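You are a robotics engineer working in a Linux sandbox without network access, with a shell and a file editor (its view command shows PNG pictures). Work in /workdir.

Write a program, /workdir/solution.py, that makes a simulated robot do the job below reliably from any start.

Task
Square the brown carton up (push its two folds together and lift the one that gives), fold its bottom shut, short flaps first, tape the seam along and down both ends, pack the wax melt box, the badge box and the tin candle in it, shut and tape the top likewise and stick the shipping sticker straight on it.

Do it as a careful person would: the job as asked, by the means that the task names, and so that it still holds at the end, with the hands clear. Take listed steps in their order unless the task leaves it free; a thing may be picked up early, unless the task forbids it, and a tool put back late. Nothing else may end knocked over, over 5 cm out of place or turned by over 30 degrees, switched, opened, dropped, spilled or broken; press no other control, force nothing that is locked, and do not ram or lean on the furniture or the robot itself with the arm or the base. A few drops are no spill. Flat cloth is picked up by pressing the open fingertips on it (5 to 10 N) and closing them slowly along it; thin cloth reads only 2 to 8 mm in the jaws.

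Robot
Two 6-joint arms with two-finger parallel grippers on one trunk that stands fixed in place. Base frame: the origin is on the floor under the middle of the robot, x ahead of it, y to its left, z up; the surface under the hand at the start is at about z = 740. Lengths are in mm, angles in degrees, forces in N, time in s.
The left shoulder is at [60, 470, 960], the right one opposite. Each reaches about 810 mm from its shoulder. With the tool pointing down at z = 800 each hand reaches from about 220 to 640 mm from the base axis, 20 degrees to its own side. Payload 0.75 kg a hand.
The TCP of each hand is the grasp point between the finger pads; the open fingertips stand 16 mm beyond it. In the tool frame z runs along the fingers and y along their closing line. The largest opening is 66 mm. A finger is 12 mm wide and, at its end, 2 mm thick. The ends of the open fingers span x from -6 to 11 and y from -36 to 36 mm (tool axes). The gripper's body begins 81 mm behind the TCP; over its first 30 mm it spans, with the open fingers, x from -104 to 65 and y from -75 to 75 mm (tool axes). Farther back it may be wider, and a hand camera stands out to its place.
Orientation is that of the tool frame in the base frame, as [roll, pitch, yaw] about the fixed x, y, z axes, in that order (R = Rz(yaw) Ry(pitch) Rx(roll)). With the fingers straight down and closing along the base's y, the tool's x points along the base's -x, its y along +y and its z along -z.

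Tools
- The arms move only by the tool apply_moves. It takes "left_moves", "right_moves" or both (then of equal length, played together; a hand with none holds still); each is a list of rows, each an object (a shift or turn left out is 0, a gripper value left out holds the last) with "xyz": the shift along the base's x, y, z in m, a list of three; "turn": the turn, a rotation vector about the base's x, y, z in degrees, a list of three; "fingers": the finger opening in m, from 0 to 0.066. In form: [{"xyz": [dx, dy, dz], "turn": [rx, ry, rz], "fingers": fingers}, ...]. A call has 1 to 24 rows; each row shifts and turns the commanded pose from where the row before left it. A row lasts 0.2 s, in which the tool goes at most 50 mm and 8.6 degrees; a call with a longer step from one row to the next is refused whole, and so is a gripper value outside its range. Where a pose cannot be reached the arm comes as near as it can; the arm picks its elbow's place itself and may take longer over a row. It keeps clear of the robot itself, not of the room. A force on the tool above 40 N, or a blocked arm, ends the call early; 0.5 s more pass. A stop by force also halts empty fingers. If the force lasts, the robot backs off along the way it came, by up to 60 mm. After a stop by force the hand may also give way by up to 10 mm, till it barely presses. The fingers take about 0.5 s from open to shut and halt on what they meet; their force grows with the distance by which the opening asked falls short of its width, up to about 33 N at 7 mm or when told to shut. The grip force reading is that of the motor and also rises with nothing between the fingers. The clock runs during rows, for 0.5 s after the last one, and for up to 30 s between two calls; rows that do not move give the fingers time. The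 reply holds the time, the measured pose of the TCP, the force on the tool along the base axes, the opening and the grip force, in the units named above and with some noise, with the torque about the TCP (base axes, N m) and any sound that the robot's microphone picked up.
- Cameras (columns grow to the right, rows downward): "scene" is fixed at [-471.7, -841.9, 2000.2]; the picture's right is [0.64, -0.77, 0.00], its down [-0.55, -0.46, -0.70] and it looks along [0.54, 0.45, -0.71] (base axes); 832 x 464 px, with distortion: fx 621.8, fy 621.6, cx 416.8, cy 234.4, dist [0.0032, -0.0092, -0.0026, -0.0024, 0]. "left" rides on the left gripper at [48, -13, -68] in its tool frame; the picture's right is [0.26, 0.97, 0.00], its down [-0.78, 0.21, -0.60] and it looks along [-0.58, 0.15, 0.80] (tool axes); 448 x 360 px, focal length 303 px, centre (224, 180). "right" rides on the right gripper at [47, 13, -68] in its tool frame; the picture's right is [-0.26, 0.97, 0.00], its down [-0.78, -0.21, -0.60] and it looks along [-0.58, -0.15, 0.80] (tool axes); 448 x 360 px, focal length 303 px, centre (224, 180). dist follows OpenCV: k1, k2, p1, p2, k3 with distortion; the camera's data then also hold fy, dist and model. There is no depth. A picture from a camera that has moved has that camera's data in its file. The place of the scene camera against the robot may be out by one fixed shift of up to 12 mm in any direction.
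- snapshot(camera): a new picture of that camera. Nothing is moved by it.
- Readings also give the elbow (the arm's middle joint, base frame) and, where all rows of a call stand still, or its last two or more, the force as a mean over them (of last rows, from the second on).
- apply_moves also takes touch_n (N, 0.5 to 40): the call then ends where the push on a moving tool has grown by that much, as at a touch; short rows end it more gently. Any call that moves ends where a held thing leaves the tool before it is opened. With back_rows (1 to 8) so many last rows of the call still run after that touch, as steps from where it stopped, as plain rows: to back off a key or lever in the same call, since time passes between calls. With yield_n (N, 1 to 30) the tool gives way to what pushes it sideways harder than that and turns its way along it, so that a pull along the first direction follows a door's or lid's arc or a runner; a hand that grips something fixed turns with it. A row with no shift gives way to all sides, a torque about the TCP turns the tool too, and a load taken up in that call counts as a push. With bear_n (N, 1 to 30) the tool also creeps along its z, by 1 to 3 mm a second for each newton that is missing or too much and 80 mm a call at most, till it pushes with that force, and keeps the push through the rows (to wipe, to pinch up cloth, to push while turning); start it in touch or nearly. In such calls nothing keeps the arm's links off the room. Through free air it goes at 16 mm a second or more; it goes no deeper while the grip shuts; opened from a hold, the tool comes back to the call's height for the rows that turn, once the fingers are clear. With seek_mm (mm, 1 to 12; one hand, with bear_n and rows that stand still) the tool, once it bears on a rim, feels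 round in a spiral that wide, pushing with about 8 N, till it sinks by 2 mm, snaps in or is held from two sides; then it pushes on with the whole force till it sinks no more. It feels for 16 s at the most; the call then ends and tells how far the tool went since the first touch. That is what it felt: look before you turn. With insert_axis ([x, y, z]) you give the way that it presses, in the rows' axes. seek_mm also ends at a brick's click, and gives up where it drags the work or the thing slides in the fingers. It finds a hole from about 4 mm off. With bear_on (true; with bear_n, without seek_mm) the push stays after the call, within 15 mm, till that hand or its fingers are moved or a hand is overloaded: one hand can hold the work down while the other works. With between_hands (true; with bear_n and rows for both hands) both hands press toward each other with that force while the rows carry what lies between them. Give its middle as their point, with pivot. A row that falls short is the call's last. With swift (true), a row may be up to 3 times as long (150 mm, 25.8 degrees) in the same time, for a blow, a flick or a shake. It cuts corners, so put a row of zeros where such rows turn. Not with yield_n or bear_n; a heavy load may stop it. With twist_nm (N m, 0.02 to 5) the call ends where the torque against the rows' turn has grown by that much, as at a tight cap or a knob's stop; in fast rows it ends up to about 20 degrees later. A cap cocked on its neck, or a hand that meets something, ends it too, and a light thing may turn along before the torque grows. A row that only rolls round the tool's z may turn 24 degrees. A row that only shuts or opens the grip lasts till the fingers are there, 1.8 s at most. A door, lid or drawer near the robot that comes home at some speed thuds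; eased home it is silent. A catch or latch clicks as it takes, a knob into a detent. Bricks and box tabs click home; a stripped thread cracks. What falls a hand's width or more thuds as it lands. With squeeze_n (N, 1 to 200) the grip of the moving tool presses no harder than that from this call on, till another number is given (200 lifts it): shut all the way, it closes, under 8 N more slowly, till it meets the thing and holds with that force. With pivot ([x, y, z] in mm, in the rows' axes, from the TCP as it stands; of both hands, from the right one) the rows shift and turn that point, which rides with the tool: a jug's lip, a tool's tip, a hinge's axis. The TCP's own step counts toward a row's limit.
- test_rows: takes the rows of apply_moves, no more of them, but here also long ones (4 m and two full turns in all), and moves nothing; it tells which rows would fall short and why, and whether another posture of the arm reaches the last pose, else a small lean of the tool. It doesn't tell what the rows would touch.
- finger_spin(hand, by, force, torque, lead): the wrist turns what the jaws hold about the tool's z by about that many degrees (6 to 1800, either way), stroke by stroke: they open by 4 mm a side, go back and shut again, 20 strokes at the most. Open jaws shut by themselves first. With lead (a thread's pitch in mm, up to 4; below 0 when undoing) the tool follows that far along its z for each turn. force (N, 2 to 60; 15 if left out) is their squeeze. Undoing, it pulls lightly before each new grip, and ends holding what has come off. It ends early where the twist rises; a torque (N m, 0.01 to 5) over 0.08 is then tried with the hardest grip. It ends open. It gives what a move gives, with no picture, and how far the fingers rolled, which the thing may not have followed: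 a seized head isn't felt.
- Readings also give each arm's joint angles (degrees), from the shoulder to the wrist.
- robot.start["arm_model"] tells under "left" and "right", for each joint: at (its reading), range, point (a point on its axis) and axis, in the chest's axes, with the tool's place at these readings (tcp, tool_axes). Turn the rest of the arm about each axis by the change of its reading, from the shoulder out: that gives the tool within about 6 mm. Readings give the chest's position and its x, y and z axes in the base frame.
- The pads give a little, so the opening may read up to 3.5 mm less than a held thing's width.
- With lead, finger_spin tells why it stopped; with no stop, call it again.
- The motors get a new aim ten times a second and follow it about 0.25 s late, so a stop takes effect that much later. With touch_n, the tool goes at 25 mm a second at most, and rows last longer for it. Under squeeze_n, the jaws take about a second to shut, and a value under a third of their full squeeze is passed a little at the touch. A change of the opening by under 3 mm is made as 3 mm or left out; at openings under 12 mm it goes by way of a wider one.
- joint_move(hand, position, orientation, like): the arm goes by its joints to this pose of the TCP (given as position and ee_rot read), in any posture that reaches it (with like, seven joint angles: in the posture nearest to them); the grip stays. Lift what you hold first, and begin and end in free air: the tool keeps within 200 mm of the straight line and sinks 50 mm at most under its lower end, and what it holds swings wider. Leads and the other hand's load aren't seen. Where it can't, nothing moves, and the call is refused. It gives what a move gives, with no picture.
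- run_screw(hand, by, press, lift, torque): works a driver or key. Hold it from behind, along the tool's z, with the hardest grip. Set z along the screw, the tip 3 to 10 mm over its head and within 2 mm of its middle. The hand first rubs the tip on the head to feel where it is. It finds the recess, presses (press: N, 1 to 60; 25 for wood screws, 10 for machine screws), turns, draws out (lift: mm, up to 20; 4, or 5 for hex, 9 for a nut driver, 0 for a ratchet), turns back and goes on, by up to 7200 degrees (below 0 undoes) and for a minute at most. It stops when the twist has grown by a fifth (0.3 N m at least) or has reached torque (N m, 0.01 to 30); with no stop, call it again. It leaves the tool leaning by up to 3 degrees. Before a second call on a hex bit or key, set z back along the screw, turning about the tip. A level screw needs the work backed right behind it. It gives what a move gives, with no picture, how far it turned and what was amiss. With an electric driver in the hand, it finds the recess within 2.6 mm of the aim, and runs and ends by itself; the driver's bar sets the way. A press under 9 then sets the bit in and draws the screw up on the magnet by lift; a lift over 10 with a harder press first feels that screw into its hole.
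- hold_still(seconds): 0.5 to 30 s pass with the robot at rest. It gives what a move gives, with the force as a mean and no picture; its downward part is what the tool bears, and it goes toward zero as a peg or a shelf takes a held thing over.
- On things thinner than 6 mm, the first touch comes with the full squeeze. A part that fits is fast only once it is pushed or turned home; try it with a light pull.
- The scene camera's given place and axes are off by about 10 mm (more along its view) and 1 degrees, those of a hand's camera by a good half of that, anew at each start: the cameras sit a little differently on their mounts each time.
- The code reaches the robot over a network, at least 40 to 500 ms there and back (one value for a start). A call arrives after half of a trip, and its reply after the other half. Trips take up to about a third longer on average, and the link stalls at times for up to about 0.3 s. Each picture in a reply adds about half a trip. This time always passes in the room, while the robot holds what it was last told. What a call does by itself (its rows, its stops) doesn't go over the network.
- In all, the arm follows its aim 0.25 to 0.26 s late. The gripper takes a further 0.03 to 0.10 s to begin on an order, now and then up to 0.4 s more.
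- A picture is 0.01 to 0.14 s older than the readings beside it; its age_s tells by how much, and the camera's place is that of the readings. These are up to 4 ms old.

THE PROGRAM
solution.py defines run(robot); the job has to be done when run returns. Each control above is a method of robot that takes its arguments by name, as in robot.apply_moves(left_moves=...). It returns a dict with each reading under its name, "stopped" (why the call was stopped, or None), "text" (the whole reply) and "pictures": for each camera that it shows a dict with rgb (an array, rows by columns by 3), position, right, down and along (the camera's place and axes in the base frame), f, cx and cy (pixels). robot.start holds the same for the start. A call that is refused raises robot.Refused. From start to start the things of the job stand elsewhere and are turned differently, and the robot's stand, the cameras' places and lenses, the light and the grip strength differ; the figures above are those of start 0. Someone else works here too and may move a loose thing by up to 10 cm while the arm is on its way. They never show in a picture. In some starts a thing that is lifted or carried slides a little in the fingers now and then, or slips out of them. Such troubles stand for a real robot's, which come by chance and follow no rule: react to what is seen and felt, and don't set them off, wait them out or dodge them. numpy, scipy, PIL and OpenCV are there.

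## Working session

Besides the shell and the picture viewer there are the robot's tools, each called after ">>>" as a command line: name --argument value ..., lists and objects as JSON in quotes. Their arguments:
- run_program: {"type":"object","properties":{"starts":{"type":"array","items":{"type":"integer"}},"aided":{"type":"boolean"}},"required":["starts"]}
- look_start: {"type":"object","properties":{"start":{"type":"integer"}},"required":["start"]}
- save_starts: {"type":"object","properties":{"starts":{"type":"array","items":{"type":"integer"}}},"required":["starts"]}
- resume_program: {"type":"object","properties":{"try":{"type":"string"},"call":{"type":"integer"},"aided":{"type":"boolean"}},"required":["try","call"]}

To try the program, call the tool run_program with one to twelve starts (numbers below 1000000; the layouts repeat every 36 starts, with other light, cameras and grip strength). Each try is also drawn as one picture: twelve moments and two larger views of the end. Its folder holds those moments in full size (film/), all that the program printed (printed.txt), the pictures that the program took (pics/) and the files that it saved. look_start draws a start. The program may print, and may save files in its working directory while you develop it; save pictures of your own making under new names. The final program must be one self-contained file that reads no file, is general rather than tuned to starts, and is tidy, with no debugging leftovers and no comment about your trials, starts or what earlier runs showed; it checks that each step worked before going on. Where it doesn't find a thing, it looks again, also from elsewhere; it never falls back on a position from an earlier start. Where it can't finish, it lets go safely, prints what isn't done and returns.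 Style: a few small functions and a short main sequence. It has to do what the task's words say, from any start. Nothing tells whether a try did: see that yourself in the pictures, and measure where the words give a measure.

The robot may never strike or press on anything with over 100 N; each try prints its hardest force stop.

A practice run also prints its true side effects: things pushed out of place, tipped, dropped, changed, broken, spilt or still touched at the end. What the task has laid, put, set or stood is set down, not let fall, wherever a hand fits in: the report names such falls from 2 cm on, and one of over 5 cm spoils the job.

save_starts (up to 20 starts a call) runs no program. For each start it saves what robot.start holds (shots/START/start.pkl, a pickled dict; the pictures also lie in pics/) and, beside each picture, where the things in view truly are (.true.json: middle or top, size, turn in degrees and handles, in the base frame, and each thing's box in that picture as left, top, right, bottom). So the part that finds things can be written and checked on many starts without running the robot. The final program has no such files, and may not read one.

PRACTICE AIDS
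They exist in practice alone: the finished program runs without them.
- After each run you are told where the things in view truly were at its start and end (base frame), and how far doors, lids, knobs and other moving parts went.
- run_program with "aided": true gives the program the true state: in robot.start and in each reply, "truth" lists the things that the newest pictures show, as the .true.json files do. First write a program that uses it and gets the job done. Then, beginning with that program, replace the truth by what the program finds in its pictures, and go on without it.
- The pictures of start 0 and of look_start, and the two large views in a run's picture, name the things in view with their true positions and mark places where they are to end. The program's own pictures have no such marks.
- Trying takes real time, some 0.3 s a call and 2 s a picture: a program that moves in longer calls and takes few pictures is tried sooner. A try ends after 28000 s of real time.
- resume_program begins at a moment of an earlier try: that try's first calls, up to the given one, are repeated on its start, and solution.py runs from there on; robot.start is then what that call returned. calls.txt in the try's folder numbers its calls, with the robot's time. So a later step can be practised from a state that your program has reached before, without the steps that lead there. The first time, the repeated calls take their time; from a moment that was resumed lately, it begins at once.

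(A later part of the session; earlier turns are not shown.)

```bash
cd /workdir; cat src/p8_tape.py
```

```text
# ---------------------------------------------------------------- the tape gun

GUN_PARKING = on_table(420, -650, 5, 29)
GUN_TURNING = GUN_PARKING.carry(Pose(-40 * X, rotation(180 * Y)))
GUN_GRASP = Pose(vec(-53, -17, -20), frame(leaning(X, 13), -X))
GUN_HANDLE, GUN_HUB = block(vec(-90, -17, 2), (128, 19, 27)), drum(vec(37, 10, 25), 35.5, 2)
GUN_FACES = {0: [GUN_HUB, GUN_HANDLE],
             180: [block(vec(-99, -17, 7), (106, 19, 27)), GUN_HUB[GUN_HUB[:, 1] > 26] - vec(4, 1, 46)]}
GUN_ON_EDGE = [block(vec(-130, 0, -30), (106, 28, 22)), drum(ZERO, 53.5, 50) @ rotation(90 * X)]
ROLLER = vec(141.5, -50.5, 0)
GUN_OUTLINE = np.vstack([drum(ROLLER - UP, 12.5, 56), drum(vec(33, 9, -1), 53.5, 56),
                         [(-45, -32, -29), (-45, 22, -29), (-152, -17, -15)]])
ON_THE_END, SWIVEL = 120.5, 2.4
# The fingers' place along the parked gun, their height, and the hand's lean towards its handle.
TURNING_OVER = [(70, 0, 0), (35, 120, -8), (-10, 280, -25), (-25, 280, 45),
                (-45, 190, 40), (-85, 100, 28), (-110, 0, 13)]
# The roller's height over the top, and the gun's pitch.
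UP_THE_FAR_END = [(-50, 83), (-50, 83), (-48, 83), (-36, 81), (-24, 79), (-13, 77), (-6, 76)]
DOWN_THE_NEAR_END = (-10, -16, -25, -34, -43, -51)
# The roller's place along the seam and over the top, the gun's pitch, and the push along the seam and upwards.
ONTO_THE_TOP = [(120.5, 0, 74, -7, 0), (120.5, 7, 72, -5, -1), (114, 15, 68, -1.5, -.5), (96, 15, 66, 0, 0), (93, 13, 66, 0, -7),
                (85, 13, 66, 0, -11), (74, 13, 66, 0, -11), (62, 13, 66, 0, -11)]
ALONG_THE_SEAM = [(40, 13, 60, 0, -11), (10, 13, 54, 0, -11), (-20, 13, 48, 0, -11), (-50, 13, 42, 0, -11),
                  (-80, 13, 38, 0, -11), (-95, 13, 35, 0, -11), (-106, 13, 32, 0, -11), (-117, 12, 28, 0, -6),
                  (-126, 6, 24, 0, -1), (-126, -6, 20, 1, 0)]


def grasp_gun(job, grasp, way):
    """Takes the lying gun by its handle, in a posture that can follow the way."""
    rig, arm, gun, before = job.rig, job.rig.right, job.gun, job.gun.pose
    rig.enter({arm: [before.carry(grasp).moved(130 * UP).opened(OPEN), *way]})
    if gun.locate([rig.view(arm), rig.view()], same_face=True) and before.steps_to(gun.pose, 25, 10) > 1:
        raise Trouble("the tape gun has been moved")
    grasp = gun.pose.carry(grasp).opened(46)
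    rig.go(arm, grasp.moved(50 * UP), free=True)
    rig.go(arm, grasp, step=15, touch_n=18)
    rig.take_hold(arm, 20)


def release_gun(job, place):
    rig, arm = job.rig, job.rig.right
    rig.grip(arm, 46)
    rig.go(arm, arm.goal.moved(110 * UP))
    rig.leave(arm)
    job.gun.pose = place


def handle_grasp(along, slant, tilt=0, side=-1):
    axes = rotation(tilt * X) @ frame(leaning(X, slant), side * X)
    return Pose(vec(along, -17, 0) + TIP * axes[:, 2], axes)


def topple_gun(job):
    """For a gun that has come to stand on its edge: a push at the top of its roll lays it flat."""
    rig, arm, obstacles = job.rig, job.rig.right, job.obstacles()
    gun = Thing("tape gun", ("red",), (306, 50, 114), 360, {0: GUN_ON_EDGE}, sure=.2, also=("tape",))
    job.find(gun)

    def path_with(way, lean, side):
        axes = rotation(lean * Y) @ frame(-UP, side * Y)
        return [gun.pose.carry(Pose(vec(0, way * across, up), axes)).opened(OPEN)
                for across, up in ((-65, 130), (-65, 28), (35, 28), (35, 130))]

    def score(path):
        fallen = 1.4 * path[2].p - .4 * path[1].p - 55 * UP
        return min(leeway(arm, path, obstacles, path[1:3]), gap(obstacles, [block(fallen, (110, 110, 58))]),
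                   fallen[0] - rig.table_front - 30)

    first = 1 if gun.pose.R[:, 1] @ (GUN_PARKING.p - gun.pose.p) > 0 else -1
    path = choose(itertools.starmap(path_with, itertools.product((first, -first), (0, 20, -20), (1, -1))), score, 8)
    rig.enter({arm: path})
    rig.go(arm, *path[1:], step=15, touch_n=18)
    rig.leave(arm)


def turn_gun_over(job):
    """For a gun on its wrong face: lifted by its handle's end, it swivels to hang, and is swung over and laid down."""
    rig, arm = job.rig, job.rig.right
    path = arm.easiest([GUN_PARKING.carry(handle_grasp(along, -lean, 0, side)).moved(height * UP)
                        for along, height, lean in TURNING_OVER] for side in (1, -1))
    grasp_gun(job, GUN_TURNING.inverse().carry(path[0]), path)
    rig.go(arm, *path[1:], step=20, turn=6)
    release_gun(job, GUN_PARKING)


def slide_gun(job, place):
    """Slides the gun to the place; one that has fallen may need another grasp, two goes, or to be turned over."""
    try:
        job.find(job.gun, sweeps=1)
    except Trouble:
        return topple_gun(job)
    arm, start = job.rig.right, job.gun.pose
    wrong_face = bool(start.R[2, 2] < 0)
    place = GUN_TURNING if wrong_face else place
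    if start.steps_to(place, 25, 12) == 1:
        return turn_gun_over(job) if wrong_face else True
    grasps = [GUN_GRASP][wrong_face:] + [handle_grasp(-85, slant, tilt + 180 * wrong_face, side) for tilt in (0, 20, -20)
                                         for slant in (0, 20, -20, -45) for side in (-1, 1)]
    ends = [place, start.towards(place, .5), start._replace(p=(start.p + place.p) / 2)]

    def way(end, grasp):
        return [start.carry(grasp).moved(3 * UP), end.carry(grasp).moved(3 * UP), end.carry(grasp)]

    obstacles = job.obstacles()
    end, grasp = choose(itertools.product(ends, grasps), lambda option: leeway(arm, way(*option), obstacles, way(*option)), 8)
    grasp_gun(job, grasp, way(end, grasp))
    job.rig.go(arm, *way(end, grasp), step=15, turn=4)
    release_gun(job, end)


def upright_gun(roller, u, pitch):
    axes = frame(np.cross(u, UP), slope(u, -pitch))
    return Pose(roller - axes @ ROLLER, axes)


def raising(lying):
    """The gun's way to upright. Its nose stays on the table, since carried level it would swivel in the fingers."""
    hand, way = lying.carry(GUN_GRASP).p, []
    for part in np.linspace(0, 1, 11):
        axes = lying.towards(upright_gun(ZERO, heading(-55), 80), part).R
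        x, y, _ = hand + part * vec(76, 124, 0) - axes @ GUN_GRASP.p
        lift = np.interp(part, (0, .25, .6, 1), (0, 2, 2, 32))
        way.append(Pose(vec(x, y, TABLE + lift - (GUN_OUTLINE @ axes[2]).min()), axes))
    return way


def rolling(carton, hold, along, height, pitch, forward=0, upward=0):
    """The hand's pose for the roller to press on the carton there."""
    gun = upright_gun(carton.at(along, 0, height), carton.u, pitch)
    return gun.carry(hold).pushing(forward * carton.u + upward * UP)


def bear_gun(arm, hold):
    arm.tool, arm.centre, arm.weight = *placed(hold.inverse(), [ROLLER, vec(26, 0, 0)]), 4


def slipped(slide, swivel):
    """The hand's pose on the gun, which always swivels a little under its weight."""
    return Pose(GUN_GRASP.p - slide * X, rotation(-swivel * Y) @ GUN_GRASP.R)


def see_hold(job):
    """Measures how the gun sits in the fingers, and makes sure that the carton has stayed."""
    rig, hand = job.rig, job.rig.right.pose
    views = look(rig, rig.left, job.carton.at(-70, 110, 240), hand.p) + [rig.view()]
    (slide, swivel, *_), quality = fit(lambda n: placed(hand.moved(n[2:]).carry(slipped(*n[:2]).inverse()), [GUN_HANDLE]),
                                       (0, SWIVEL, 0, 0, 0), (8, 3, 3, 3, .5), views, job.gun.colours)
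    job.check_carton(views[-1:])
    if quality < .25 or abs(slide) > 18 or abs(swivel - SWIVEL) > 7:
        raise Trouble("the tape gun has slipped in the fingers")
    return slipped(slide, (swivel + SWIVEL) / 2)


def holding_paths(carton, lean):
    """The left hand first holds both long flaps down, then, out of the gun's way, only the carton."""
    back = heading(carton.angle + 150)
    across = Pose(carton.at(-40, 0, 4), frame(leaning(back, lean), back))
    aside = Pose(carton.at(-10, 58, 4), frame(leaning(carton.w, 50), -carton.w))
    return [across.moved(110 * UP + 70 * carton.w).opened(OPEN), across.moved(62 * UP),
            across.pushing(-8 * UP), across.pushing(-16 * UP),
            across, across.moved(30 * UP + 10 * carton.w), across.moved(40 * UP + 130 * carton.w), aside.moved(40 * UP),
            aside.pushing(-8 * UP), aside.pushing(-15 * UP)]


def lowest_pitch(roller_height):
    """A low pitch keeps the blade off the near end and the twist on the grip small; the robot's platform limits it."""
    return max(13, 20 + .37 * (835 - roller_height))


def run_gun(job, hold):
    """Rolls the tape up the far end, along the seam and down the near end, and tilts the gun there till it cuts.

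    Tape that sticks is heard ripping off the roll.
    """
    rig, (left, right), carton = job.rig, job.rig.arms, job.carton
    holding = left.easiest(holding_paths(carton, lean) for lean in (40, 45, 50))
    top, aside = carton.at(0, 0, 0), 0

    def roller():
        return right.pose.p + right.pose.R @ right.tool - top

    def roll(*step):
        nonlocal aside
        rig.go(right, rolling(carton, hold, *step).moved(aside * carton.w), step=5, turn=3)
        aside = np.clip(aside - .6 * roller() @ carton.w, -12, 12)

    def roll_on_end(steps, inward, push):
        rips, most = rig.heard.count("rip"), push + 3.5
        for height, pitch in steps:
            roll(-inward * ON_THE_END, height, pitch, inward * push)
            push = push if rig.heard.count("rip") > rips else min(push + 1.2, most)

    rig.enter({left: holding})
    rig.go(left, holding[1], free=True)
    rig.go(left, *holding[2:4], step=8)
    rig.go(right, rolling(carton, hold, 140, -50, 83), rolling(carton, hold, 130, -50, 83), step=15, free=True)
    rig.heard = ""
    for push in (9.5, 12, 14):
        if rig.heard.count("rip") < 2:
            roll_on_end(UP_THE_FAR_END, -1, push)
    if "rip" not in rig.heard:
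        raise Trouble("the tape did not stick to the far end")
    for step in ONTO_THE_TOP:
        roll(*step)
    rig.go(left, *holding[4:8], step=25)
    rig.go(left, *holding[8:], step=8)
    for along, height, *rest in ALONG_THE_SEAM:
        roll(along, min(height, roller()[2] + 3) if along > -100 else height, *rest)
    steps = [(height, lowest_pitch(top[2] + height)) for height in DOWN_THE_NEAR_END]
    rig.heard = ""
    roll_on_end(steps, 1, 10.5)
    for pitch in np.arange(max(steps[-1][1], 27) + 5, 60, 5):
        if "snap" not in rig.heard:
            roll(-ON_THE_END, -52, pitch, 7)


def lay_gun_down(job, way, hold):
    """From anywhere on the carton, back along the way that it was raised."""
    rig, (left, right), carton = job.rig, job.rig.arms, job.carton
    roller = right.pose.p + right.pose.R @ right.tool
    if right.opening > 12 and abs((roller - carton.pose.p) @ carton.w) < 60:
        off = right.pose.moved(20 * unit(roller - carton.pose.p))
        rig.strive(right, off, off.moved(max(0, carton.at(0, 0, 35)[2] - roller[2]) * UP), step=15)
        rig.back_off(left)
        way = way[:-1] + [upright_gun(carton.at(10, -170, 35), heading(carton.angle - 15), 65)]
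    rig.retrace(right, [pose.carry(hold) for pose in way])
    right.drop_load()
    release_gun(job, way[0])


def shows_tape(views, points, across, normal, enough):
    """Whether each of the points of a face is more orange, in some view of that face, than the card beside it."""
    def contrast(view):
        warmth = [sample(paint(view)["warmth"], view.project(points + off * across), np.nan) for off in (-10, 10, -46, 46)]
        return np.nan_to_num(np.minimum(*warmth[:2]) - np.maximum(*warmth[2:]))

    seen = [contrast(view) for view in views if unit(view.camera.p - points[0]) @ normal > .25]
    return np.max([np.zeros(len(points)), *seen], axis=0) > enough


def seam_is_taped(job, carton):
    return shows_tape(job.views, np.array([carton.at(along, 0, 0) for along in range(-91, 92, 14)]), carton.w, UP, .4)


def is_taped(job):
    """Whether the pictures show tape all along the seam and down the near end."""
    carton = job.carton
    if min(carton.left, carton.right) < 80 or not seam_is_taped(job, carton).all():
        return False
    end = np.array([carton.at(-HALF_LENGTH - 2, 0, -down) for down in (18, 28, 38)])
    views = job.views + look(job.rig, job.rig.left, carton.at(-225, 70, 160), end[1])
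    return shows_tape(views, end, carton.w, -carton.u, .1).all()


def is_in_sealing_place(job, distance, turn):
    """Tells whether the carton stands where it can be sealed; if not, it is taken there."""
    carton = job.carton
    if any(carton.is_at(place, distance, turn) for place in SEALING_PLACES):
        return True
    if carton.right < 80:
        drag(job, SEALING_PLACES)
    else:
        clasp(job, job.clear_place(SEALING_PLACES, lambda place: carton.put(place).parts()))


def tape(job):
    rig, arm, carton = job.rig, job.rig.right, job.see_carton()
    if is_taped(job):
        return True
    if not is_in_sealing_place(job, 20, 6):
        return False
    job.repeat(slide_gun, GUN_PARKING, tries=9)
    grasp_gun(job, GUN_GRASP, [pose.carry(GUN_GRASP) for pose in raising(job.gun.pose)[:2]])
    way = raising(job.gun.pose) + [upright_gun(carton.at(150, -170, -20), heading(carton.angle - 25), 83)]
    fresh, hold = slipped(0, SWIVEL), slipped(80, SWIVEL)  # till it is seen, it may have slid to the handle's end
    bear_gun(arm, fresh)
    try:
        rig.go(arm, *[pose.carry(fresh) for pose in way[1:]], rolling(carton, fresh, 140, -20, 83), step=20, turn=5, free=True)
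        hold = see_hold(job)
        bear_gun(arm, hold)
        job.expect(carton._replace(left=90, right=90, near=90, far=90))
        run_gun(job, hold)
    finally:
        lay_gun_down(job, way, hold)
```

```bash
cd /workdir; cat src/p7_carton.py src/p5_job.py
```

```text
# ---------------------------------------------------------------- erecting the carton

SETTING_TIME = 15
DEEPEST = {"inverted": 150, "upright": 143}
SQUARING_PLACES = [(375 - 5 * k, -280 - 11 * k, -90) for k in range(8)]
STANDING_PLACES = [(345 - 10 * k, -120 - 5 * k, -62) for k in range(4)]
PACKING_PLACES = [(315 - x, -60 - y, -62) for y in (0, 10, 20, 30) for x in (0, 12)]
SEALING_PLACES = [(372 - k, -110 - 12 * k, -3) for k in range(6)]


def slide_flat(job):
    """Draws the flat carton, under two pressing fingertips, to where both hands reach its folds."""
    rig, arm, carton = job.rig, job.rig.right, job.see_carton()

    def sheared(place):
        return Carton(place[0], place[1] + 128, place[2], 135).parts()

    place = job.clear_place(SQUARING_PLACES, sheared)
    if carton.skew > 45 or carton.is_at(place, 14, 7.5):
        return True
    aside = [carton.put((max(carton.x, 410), place[1], carton.angle))] if abs(wrap(carton.angle - place[2])) > 40 else []

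    def path_at(along, across):
        way = [Pose(c.at(along, across, 6), frame(-UP, -c.w), OPEN) for c in [carton, *aside, carton.put(place)]]
        return [way[0].moved(above), *way, way[-1].moved(above)]

    above = (80 + 150 * sind(carton.skew)) * UP
    path = arm.easiest([path_at(30, -20), path_at(80, -40), path_at(125, -40)])
    job.approach({arm: path}, carton.put(place))
    rig.go(arm, path[1].moved(10 * UP), step=20, free=carton.skew < 8)
    rig.touch_table([arm])
    level = (arm.pose.p[2] - path[1].p[2]) * UP
    rig.go(arm, *[pose.moved(level).pushing(-9 * UP) for pose in path[1:-1]], step=20, turn=5)
    rig.go(arm, path[-2].moved(level), path[-1])
    rig.leave(arm)


def seat_on_folds(job, carton):
    """Sets the shut fingertips against both folds, each at the height of its crease, and pushes them together."""
    rig, (left, right), u = job.rig, job.rig.arms, carton.u
    corner = carton.at(-105 - 75 * cosd(carton.skew), 0, 0)
    folds = {left: corner - u, right: corner + 361 * u}
    rise = {left: 1.9 * UP, right: 6.5 * UP + 150 * (slope(u, carton.skew) - slope(u, 2)) * (carton.skew > 8)}

    def path_at(arm, lean):
        beside = Pose(folds[arm] - 13 * arm.side * u, frame(leaning(-arm.side * u, lean), arm.side * carton.w), 0)
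        return [beside.moved(80 * UP).opened(OPEN), beside.moved(10 * UP)]

    paths = {arm: arm.easiest([path_at(arm, lean) for lean in (28, 32, 36)]) for arm in rig.arms}
    job.approach(paths, carton.squared())
    job.guesses += [carton.squared(60), carton.squared(25)]
    rig.move({arm: [path[0].opened(0)] * 2 + path[1:] for arm, path in paths.items()}, free=True)
    heights = rig.touch_table(rig.arms)
    seats = {arm: Pose(folds[arm] + (heights[arm] - TABLE) * UP + rise[arm], arm.goal.R) for arm in rig.arms}
    trim = {arm: ZERO for arm in rig.arms}
    for _ in range(4):
        rig.move({arm: [seat.moved(-16 * arm.side * u + 8 * UP), seat.moved(-8 * arm.side * u + trim[arm]),
                        seat.moved(trim[arm]).pushing(3 * arm.side * u)] for arm, seat in seats.items()}, step=5)
        errors = {arm: seat.p[2] - arm.pose.p[2] for arm, seat in seats.items()}
        if max(map(abs, errors.values())) < .8:
            break
        trim = {arm: trim[arm] + .7 * errors[arm] * UP for arm in rig.arms}
    seats = {arm: seat._replace(p=arm.pose.p) for arm, seat in seats.items()}
    rig.move({arm: [seat.pushing(np.interp(carton.skew, (8, 35), (19, 8)) * arm.side * u)] for arm, seat in seats.items()})
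    return seats[left], seats[right]


def seat_on_roof(job, carton):
    """For a carton that is nearly square: the left fingertips back its lower fold, the right ones press on its roof."""
    rig, (left, right), u, shear = job.rig, job.rig.arms, carton.u, 75 * cosd(carton.skew)
    stop = Pose(carton.at(-109 - shear, 0, 7), frame(leaning(-u, 41), carton.w), 0)
    seat = Pose(carton.at(70 + shear, 0, 150 * sind(carton.skew) + 2 * BOARD), frame(-UP, -carton.w), 0)
    paths = {left: [stop.moved(-40 * u + 90 * UP).opened(OPEN), stop.moved(-15 * u)],
             right: [seat.moved(80 * UP).opened(OPEN), seat.moved(15 * UP)]}
    job.approach(paths, carton.squared())
    rig.move({arm: [path[0].opened(0)] * 4 + path[1:] for arm, path in paths.items()}, free=True)
    rig.move({left: [stop], right: [seat.pushing(-5 * UP)]}, step=5)
    return stop._replace(p=left.pose.p), seat._replace(p=right.pose.p)


def square_up(job):
    """Lifts the fold that gives while pushing both together, and on past square, since the creases spring back.

    The left hand backs the carton as long as there is room for it; then the right one presses it to the table.
    """
    if job.see_carton().skew > 82:
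        return True
    job.repeat(slide_flat)
    rig, (left, right), carton = job.rig, job.rig.arms, job.carton
    stop, seat = (seat_on_folds if carton.skew < 60 else seat_on_roof)(job, carton)
    u, first = carton.u, carton.skew if carton.skew > 8 else 2
    pivot, length = seat.moved(-150 * slope(u, first)), 150
    ducked = stop._replace(R=frame(leaning(-u, 41), carton.w))
    for angle in [a for a in (6, 10, 16, *range(24, 113, 8), 122, 132) if a > first]:
        push = (np.interp(angle, (2, 35, 95, 130), (0, 2.5, 2.5, 5)) * slope(u, angle + 90)
                - np.interp(angle, (8, 35, 65, 85, 96, 104, 112, 130), (20, 12, 10, 16, 13, 8, 6, 4)) * slope(u, angle))
        paths = {right: [pivot.moved(length * slope(u, angle)).pushing(push)]}
        if angle < 90:
            paths[left] = [stop.towards(ducked, np.interp(angle, (30, 70), (0, 1))).pushing(-(push @ u) * u)]
        elif left.goal.p[2] < TABLE + 50:
            rig.go(left, ducked, ducked.moved(-8 * u + 10 * UP), ducked.moved(-20 * u + 60 * UP), ducked.moved(-90 * u + 180 * UP))
        rig.move(paths, step=6)
        length -= .6 * right.lag @ slope(u, angle)
        if abs(length - 150) > 12:
            raise Trouble("the fold did not give")
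    rig.wait(SETTING_TIME)
    rig.go(right, *[pivot.moved((length + 3) * slope(u, angle)) for angle in (125, 112, 100, 88, 76)], step=8)
    rig.go(right, right.goal.moved(40 * u + 40 * UP))
    rig.leave(left, right)


def stand_on_end(job):
    """Pinches the bottom flap of the lying carton's roof and swings the carton up, to stand on its top flaps."""
    rig, arm, carton = job.rig, job.rig.left, job.see_carton()
    if carton.stance == "inverted":
        return True

    def hanging(place):
        parts = Carton(*place, stance="inverted").parts()
        return parts + [part + 45 * heading(place[2] + 90) for part in parts]

    place = job.clear_place(STANDING_PLACES + [(315, y, -62) for y in (-150, -165, -180)], hanging)
    depth = 75 * sind(carton.skew) + BOARD / 2
    fingers = frame(vec(sind(50), 0, -cosd(50)), -X)

    def swing(part, lift):
        x, y, angle = carton[:3] + part * (vec(*place) - carton[:3])
        tilt = 90 * part
        body = on_table(x, y, angle, 126 * sind(tilt) + (depth + BOARD / 2) * cosd(tilt) + lift)
        pinch = vec(75 * cosd(carton.skew) - 28, depth + 6 * min(1, 5 * part), 102)
        return body.carry(Pose(ZERO, rotation((90 - tilt) * X))).carry(Pose(pinch, rotation(-max(7, 25 - tilt) * X) @ fingers))

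    way = [swing(part, 20 * min(1, 3 * part)) for part in np.linspace(0, 1, 10)] + [swing(1, -1)]
    before = way[0].moved(-55 * way[0].R[:, 2]).opened(60)
    job.approach({arm: [before.moved(70 * UP), before, *way]}, Carton(*place, stance="inverted"))
    rig.go(arm, before, free=True)
    rig.go(arm, way[0].opened(40), step=15)
    rig.take_hold(arm, BOARD)
    rig.go(arm, *way[1:-1], step=20, turn=6)
    rig.go(arm, way[-1], step=5)
    rig.grip(arm, 28)
    rig.go(arm, way[-1].moved(60 * UP), step=20)
    rig.leave(arm)


# ---------------------------------------------------------------- the flaps

def on_flap(carton, out, angle, radius, distance):
    """A point that far from the hinge and off the outer face of the upper flap on one side, bent in by the angle."""
    long = abs(out @ carton.w) > .5
    hinge = carton.pose.p + (HALF_WIDTH * out + LONG_HINGE * UP if long else HALF_LENGTH * out + SHORT_HINGE * UP)
    return hinge + radius * slope(out, angle + 90) + distance * slope(out, angle)


def drag(job, places):
    """Takes the carton by a long flap and draws it to the first of the places that is clear."""
    rig, carton = job.rig, job.see_carton()
    place = job.clear_place(places, lambda place: carton.put(place).parts())
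    if carton.is_at(place, 12, 4):
        return True
    stops = [carton.put(carton[:3] + part * (vec(*place) - carton[:3])) for part in np.linspace(0, 1, 5)]
    for k in (1, 2, 3):
        shifts = [(*stops[k].at(0, -aside, 0)[:2], stops[k].angle) for aside in (0, 10, 20, 30)]
        stops[k] = carton.put(job.clear_place(shifts, lambda place: carton.put(place).parts()))

    def way_with(arm, flap, tilt, side):
        fold = carton.left if flap > 0 else carton.right
        way = [Pose(on_flap(c, flap * c.w, fold, 52, 0) + 1.5 * tilt * c.u,
                    frame(-slope(flap * c.w, fold + 90) * cosd(tilt) - c.u * sind(tilt), side * c.u)) for c in stops]
        return arm, [way[0].moved(-60 * way[0].R[:, 2]).opened(30 if fold > 30 else 50), *way,
                     way[-1].moved(-50 * way[-1].R[:, 2])]

    ways = (way_with(arm, flap, tilt, side) for arm in rig.arms[::-1] for flap in (-1, 1)
            for tilt in (0, 20, 35) for side in (-1, 1))
    arm, path = choose(ways, lambda way: way[0].best_posture(way[1])[0] + 8 * (way[0] is rig.right), 12)
    job.approach({arm: path}, carton.put(place))
    rig.go(arm, path[1], step=20, free=True)
    rig.take_hold(arm, BOARD)
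    rig.go(arm, *[pose.moved(3 * UP) for pose in path[1:-1]], path[-2], step=15, turn=5)
    rig.grip(arm, 40)
    rig.go(arm, path[-1], step=20)
    rig.leave(arm)


def bend(job, sides, first, last, stance, rolls, outcome):
    """Bends two opposite flaps at once, each with shut fingertips, and holds them till the creases have set.

    stance(angle) gives the fingertips' distance from the hinge and the hand's lean.
    """
    rig, carton, way = job.rig, job.carton, np.sign(last - first)
    angles = np.linspace(first, last, int(abs(last - first) / 11) + 2)
    back = np.linspace(last, first + .3 * (last - first), 6)

    def path_with(out, roll, lower):
        def tip(angle, distance):
            radius, lean = stance(angle)
            axes = frame(leaning(out, lean + lower), -out) @ rotation(roll * UP)
            return Pose(on_flap(carton, out, angle, radius, way * distance), axes, 0)

        above = tip(first, 26).moved(70 * slope(out, min(first, 0) + 90)).opened(OPEN)
        return [above, tip(first, 26), *[tip(angle, 5) for angle in angles],
                *[tip(angle, 8) for angle in back], tip(back[-1], 8).moved(80 * UP)]

    paths = {arm: arm.easiest(path_with(out, roll, lower) for lower in (0, 5, 10) for roll in rolls)
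             for arm, out in sides.items()}
    job.approach(paths, outcome)
    rig.move({arm: [path[0].opened(0)] * 3 + path[1:2] for arm, path in paths.items()}, step=25, free=True)
    if max(norm(arm.lag) for arm in sides) > 9:
        raise Trouble("a hand has landed on the carton")
    extra = {arm: 0 for arm in sides}
    for k in [*range(len(angles)), len(angles) - 1]:
        inward = {arm: -way * slope(out, angles[k]) for arm, out in sides.items()}
        push = min(7, abs(angles[k] - first) / 2)
        rig.move({arm: [paths[arm][2 + k].pushing((push + extra[arm]) * inward[arm])] for arm in sides}, step=8)
        lags = {arm: arm.lag @ inward[arm] for arm in sides}
        extra = {arm: np.clip(extra[arm] + .3 * lags[arm], -4, 7) for arm in sides}
        if max(lags.values()) > 14:
            raise Trouble("a flap is jammed")
    rig.wait(SETTING_TIME)
    rig.move({arm: path[2 + len(angles):] for arm, path in paths.items()}, step=10)
    rig.leave(*sides)


def fold_short_flaps(job):
    """They go well past level, to spring back to about level; the hands are rolled to fit between the long flaps."""
    carton = job.see_carton()
    bend(job, {job.rig.left: -carton.u, job.rig.right: carton.u}, 0, DEEPEST[carton.stance],
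         lambda angle: (np.interp(angle, (40, 80), (55, 42)), np.interp(angle, (70, 140), (35, 6))), (50, -50),
         carton._replace(near=88, far=88))
    return True


def fold_long_flaps(job):
    carton = job.see_carton()
    bend(job, {arm: arm.side * carton.w for arm in job.rig.arms}, min(carton.left, carton.right), 88,
         lambda angle: (58, max(35, 14 - angle)), (0, 25, -25), carton._replace(left=52, right=52))


def shut_flaps(job, places):
    """Folds the short flaps at one of the places, then the long ones where they can be taped."""
    carton = job.see_carton()
    if min(carton.left, carton.right) > 44:
        return True
    if max(carton.left, carton.right) < 30:
        job.repeat(drag, places)
        job.repeat(fold_short_flaps)
    job.repeat(drag, SEALING_PLACES)
    fold_long_flaps(job)


# ---------------------------------------------------------------- looking

def look(rig, arm, eye, target, rolls=range(0, 360, 20)):
    """Aims the arm's camera from eye at target, with the nearest of the rolls; gives its picture, if it can."""
    level = frame(target - eye, np.cross(target - eye, UP))
    cameras = [Pose(eye, level @ rotation(roll * UP) @ rotation(-6 * X)) for roll in rolls]
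    poses = [camera.carry(arm.mount.inverse()) for camera in cameras]
    options = [q for pose in poses for q in arm.postures(pose) if arm.follow([pose], q)[0] > 8]
    if not options:
        return []
    rig.jump(arm, min(options, key=lambda q: abs(q - arm.q).max()))
    return [rig.view(arm)]


def look_over_table(rig, x=340):
    views = []
    for arm, y in zip(rig.arms[:1] * 2 + rig.arms[1:] * 2, (30, 280, -220, -520)):
        views += look(rig, arm, vec(x, y, 1130), vec(420, y, TABLE))
    return views + [rig.view()]


def find_leaflet(rig):
    views = [rig.view()]
    for aside, aim in ((420, -150), (250, -150), (300, 50), (300, -350)):
        for arm in rig.arms:
            views += look(rig, arm, vec(300, aside * arm.side - 100, 1150), vec(700, aim, 850), [0])
        with suppress(Trouble):
            spots = calibrate(rig, views)
            if len(spots) > 10:
                return views, np.median(spots, axis=0)
    raise Trouble("there is no print in view to calibrate the cameras on")


def survey(rig):
    """Calibrates the arms and cameras on the leaflet's print; gives pictures of the whole table."""
    views, leaflet = find_leaflet(rig)
    for arm in rig.arms:
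        for back, aside, height, roll in ((380, 60, 1100, 0), (400, 130, 1200, 90), (330, 200, 1060, 180),
                                          (380, 100, 1030, 270), (300, 260, 1130, 45), (420, 220, 1090, -70)):
            eye = vec(max(leaflet[0] - back, 280), np.clip(leaflet[1], -200, 0) + aside * arm.side, height)
            views += look(rig, arm, eye, leaflet, [roll - 20, roll, roll + 20])
        views += look(rig, arm, arm.home + 100 * UP, vec(400, -100, TABLE))
    table = look_over_table(rig)
    calibrate(rig, views + table)
    for arm in (None, *rig.arms):
        own = [view for view in views + table if view.arm is arm]
        rig.table_tones[arm] = table_tone(own)
        if arm:
            arm.finger_mask = np.float32(cv2.blur(np.min([paint(view)["dark"] for view in own], axis=0), (7, 7)) > .15)
    table += [view for view in views if view.arm and view.camera.R[2, 2] < -.6]
    rig.table_front, rig.table_left = table_edges(table)
    return table


class Job:
    """The robot and what it knows of the things on the table."""

    def __init__(self, robot):
        self.rig = Rig(robot)
        self.goods = (Thing("wax melt box", ("yellow",), (100, 52, 32)),
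                      Thing("badge box", ("pink", "rose"), (75, 50, 28)),
                      Thing("tin candle", ("teal",), (54, 54, 36), 45, {0: [drum(15 * UP, 27, 6)]}))
        self.gun = Thing("tape gun", ("red",), (306, 125, 58), 360, GUN_FACES, sure=.52, also=("pink",))
        sticker = block(vec(-26, 0, 37.5), (114, 76, .2))
        self.feeder = Thing("sticker", WHITE, (118, 120, 75), 180, {0: [sticker]},
                            [sticker, block(ZERO, (118, 120, 75))], sure=.55)
        self.packed, self.carton, self.guesses, self.views, self.gun_place = [], None, [], [], None

    def obstacles(self, but=None):
        """What a hand must keep clear of when it takes a thing."""
        things = [thing for thing in (self.feeder, *self.goods) if thing is not but and thing not in self.packed]
        solids = [solid for thing in things for solid in placed(thing.pose, thing.solids)]
        return cKDTree(cloud(solids + self.carton.parts()))

    def room(self, slabs):
        """How far the slabs keep from the label feeder and the tape gun."""
        solids = [solid for thing in (self.feeder, self.gun) for solid in placed(thing.pose, thing.solids)]
        return gap(cKDTree(cloud(solids)), slabs)

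    def clear_place(self, places, sweep):
        """The first of the places where there is room for what sweep(place) takes up."""
        return choose(places, lambda place: self.room(sweep(place)), 14)

    def look_at(self, thing):
        rig, place = self.rig, thing.pose.p
        arm = rig.left if place[1] > -100 else rig.right
        eye = place + (arm.home - place) * min(1, 130 / norm((arm.home - place)[:2]))
        return thing.locate(look(rig, arm, vec(min(eye[0], 430), eye[1], 1110), place) + [rig.view()])

    def find(self, thing, sweeps=3):
        """Looks for a thing where it was last seen, then all over the table, and once more if it has moved."""
        before = thing.pose
        tries = (thing.locate(look_over_table(self.rig, x)) for x in (340, 270, 400)[:sweeps])
        if not (before and self.look_at(thing) or any(tries)):
            raise Trouble(f"the {thing.name} is nowhere to be seen")
        if not before or norm(thing.pose.p - before.p) > 40:
            self.look_at(thing)

    def expect(self, *outcomes):
        """Tells what the carton will be like if the coming moves work."""
        self.guesses = [*outcomes, self.carton]

    def see_carton(self):
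        """The carton as it is now; it is looked at again if the hands have been at it."""
        rig = self.rig
        for eye_x in (340, 260, 420) if self.guesses else ():
            target = self.guesses[0].pose.p
            self.views = [view for arm in rig.arms for view in look(rig, arm, vec(eye_x, arm.home[1] + 40 * arm.side, 1130), target)]
            self.views.append(rig.view())
            carton, quality = fit_carton(self.views, self.guesses)
            if quality < .6:
                x, y, _ = spot(self.views, ("card",), carton.pose.p[2] - TABLE, 150)
                shifted = [guess.put((x, y, guess.angle + turn)) for guess in self.guesses for turn in (0, -40, 40, 90)]
                carton, quality = fit_carton(self.views, shifted)
            if quality >= .6:
                self.carton, self.guesses = carton, []
                break
        if self.guesses:
            raise Trouble("the carton is not in a state that is recognised")
        return self.carton

    def check_carton(self, views):
        self.expect()
        carton, quality = place_carton(views, self.carton)
        if quality < .35 or not carton.is_at(self.carton[:3], 14, 7):
            raise Trouble("the carton has been moved")

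    def approach(self, paths, outcome):
        """Takes the hands to the start of their paths and makes sure that the carton has stayed meanwhile."""
        self.expect()
        self.rig.enter(paths)
        self.check_carton([self.rig.view(arm) for arm in (None, *paths)])
        self.expect(outcome)

    def repeat(self, step, *args, tries=4):
        """Runs a step, which looks first and tells if all is as it should be already, until it does tell so."""
        trouble = "repeated tries did not work"
        for _ in range(tries + 1):
            try:
                if step(self, *args):
                    return
            except (Trouble, ValueError, cv2.error, self.rig.robot.Refused) as error:
                trouble = error
                self.rig.back_off(*self.rig.arms)
        raise Trouble(trouble)


def find_everything(job):
    views = survey(job.rig)
    for thing in (*job.goods, job.gun, job.feeder):
        if not thing.locate(views):
            job.find(thing)
    job.gun_place = job.gun.pose
    for x in (270, 400, None):
        job.carton, quality = find_flat_carton(views)
        if quality > .6:
            return True
        views = x and look_over_table(job.rig, x)
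    raise Trouble("the carton is nowhere to be seen")
```

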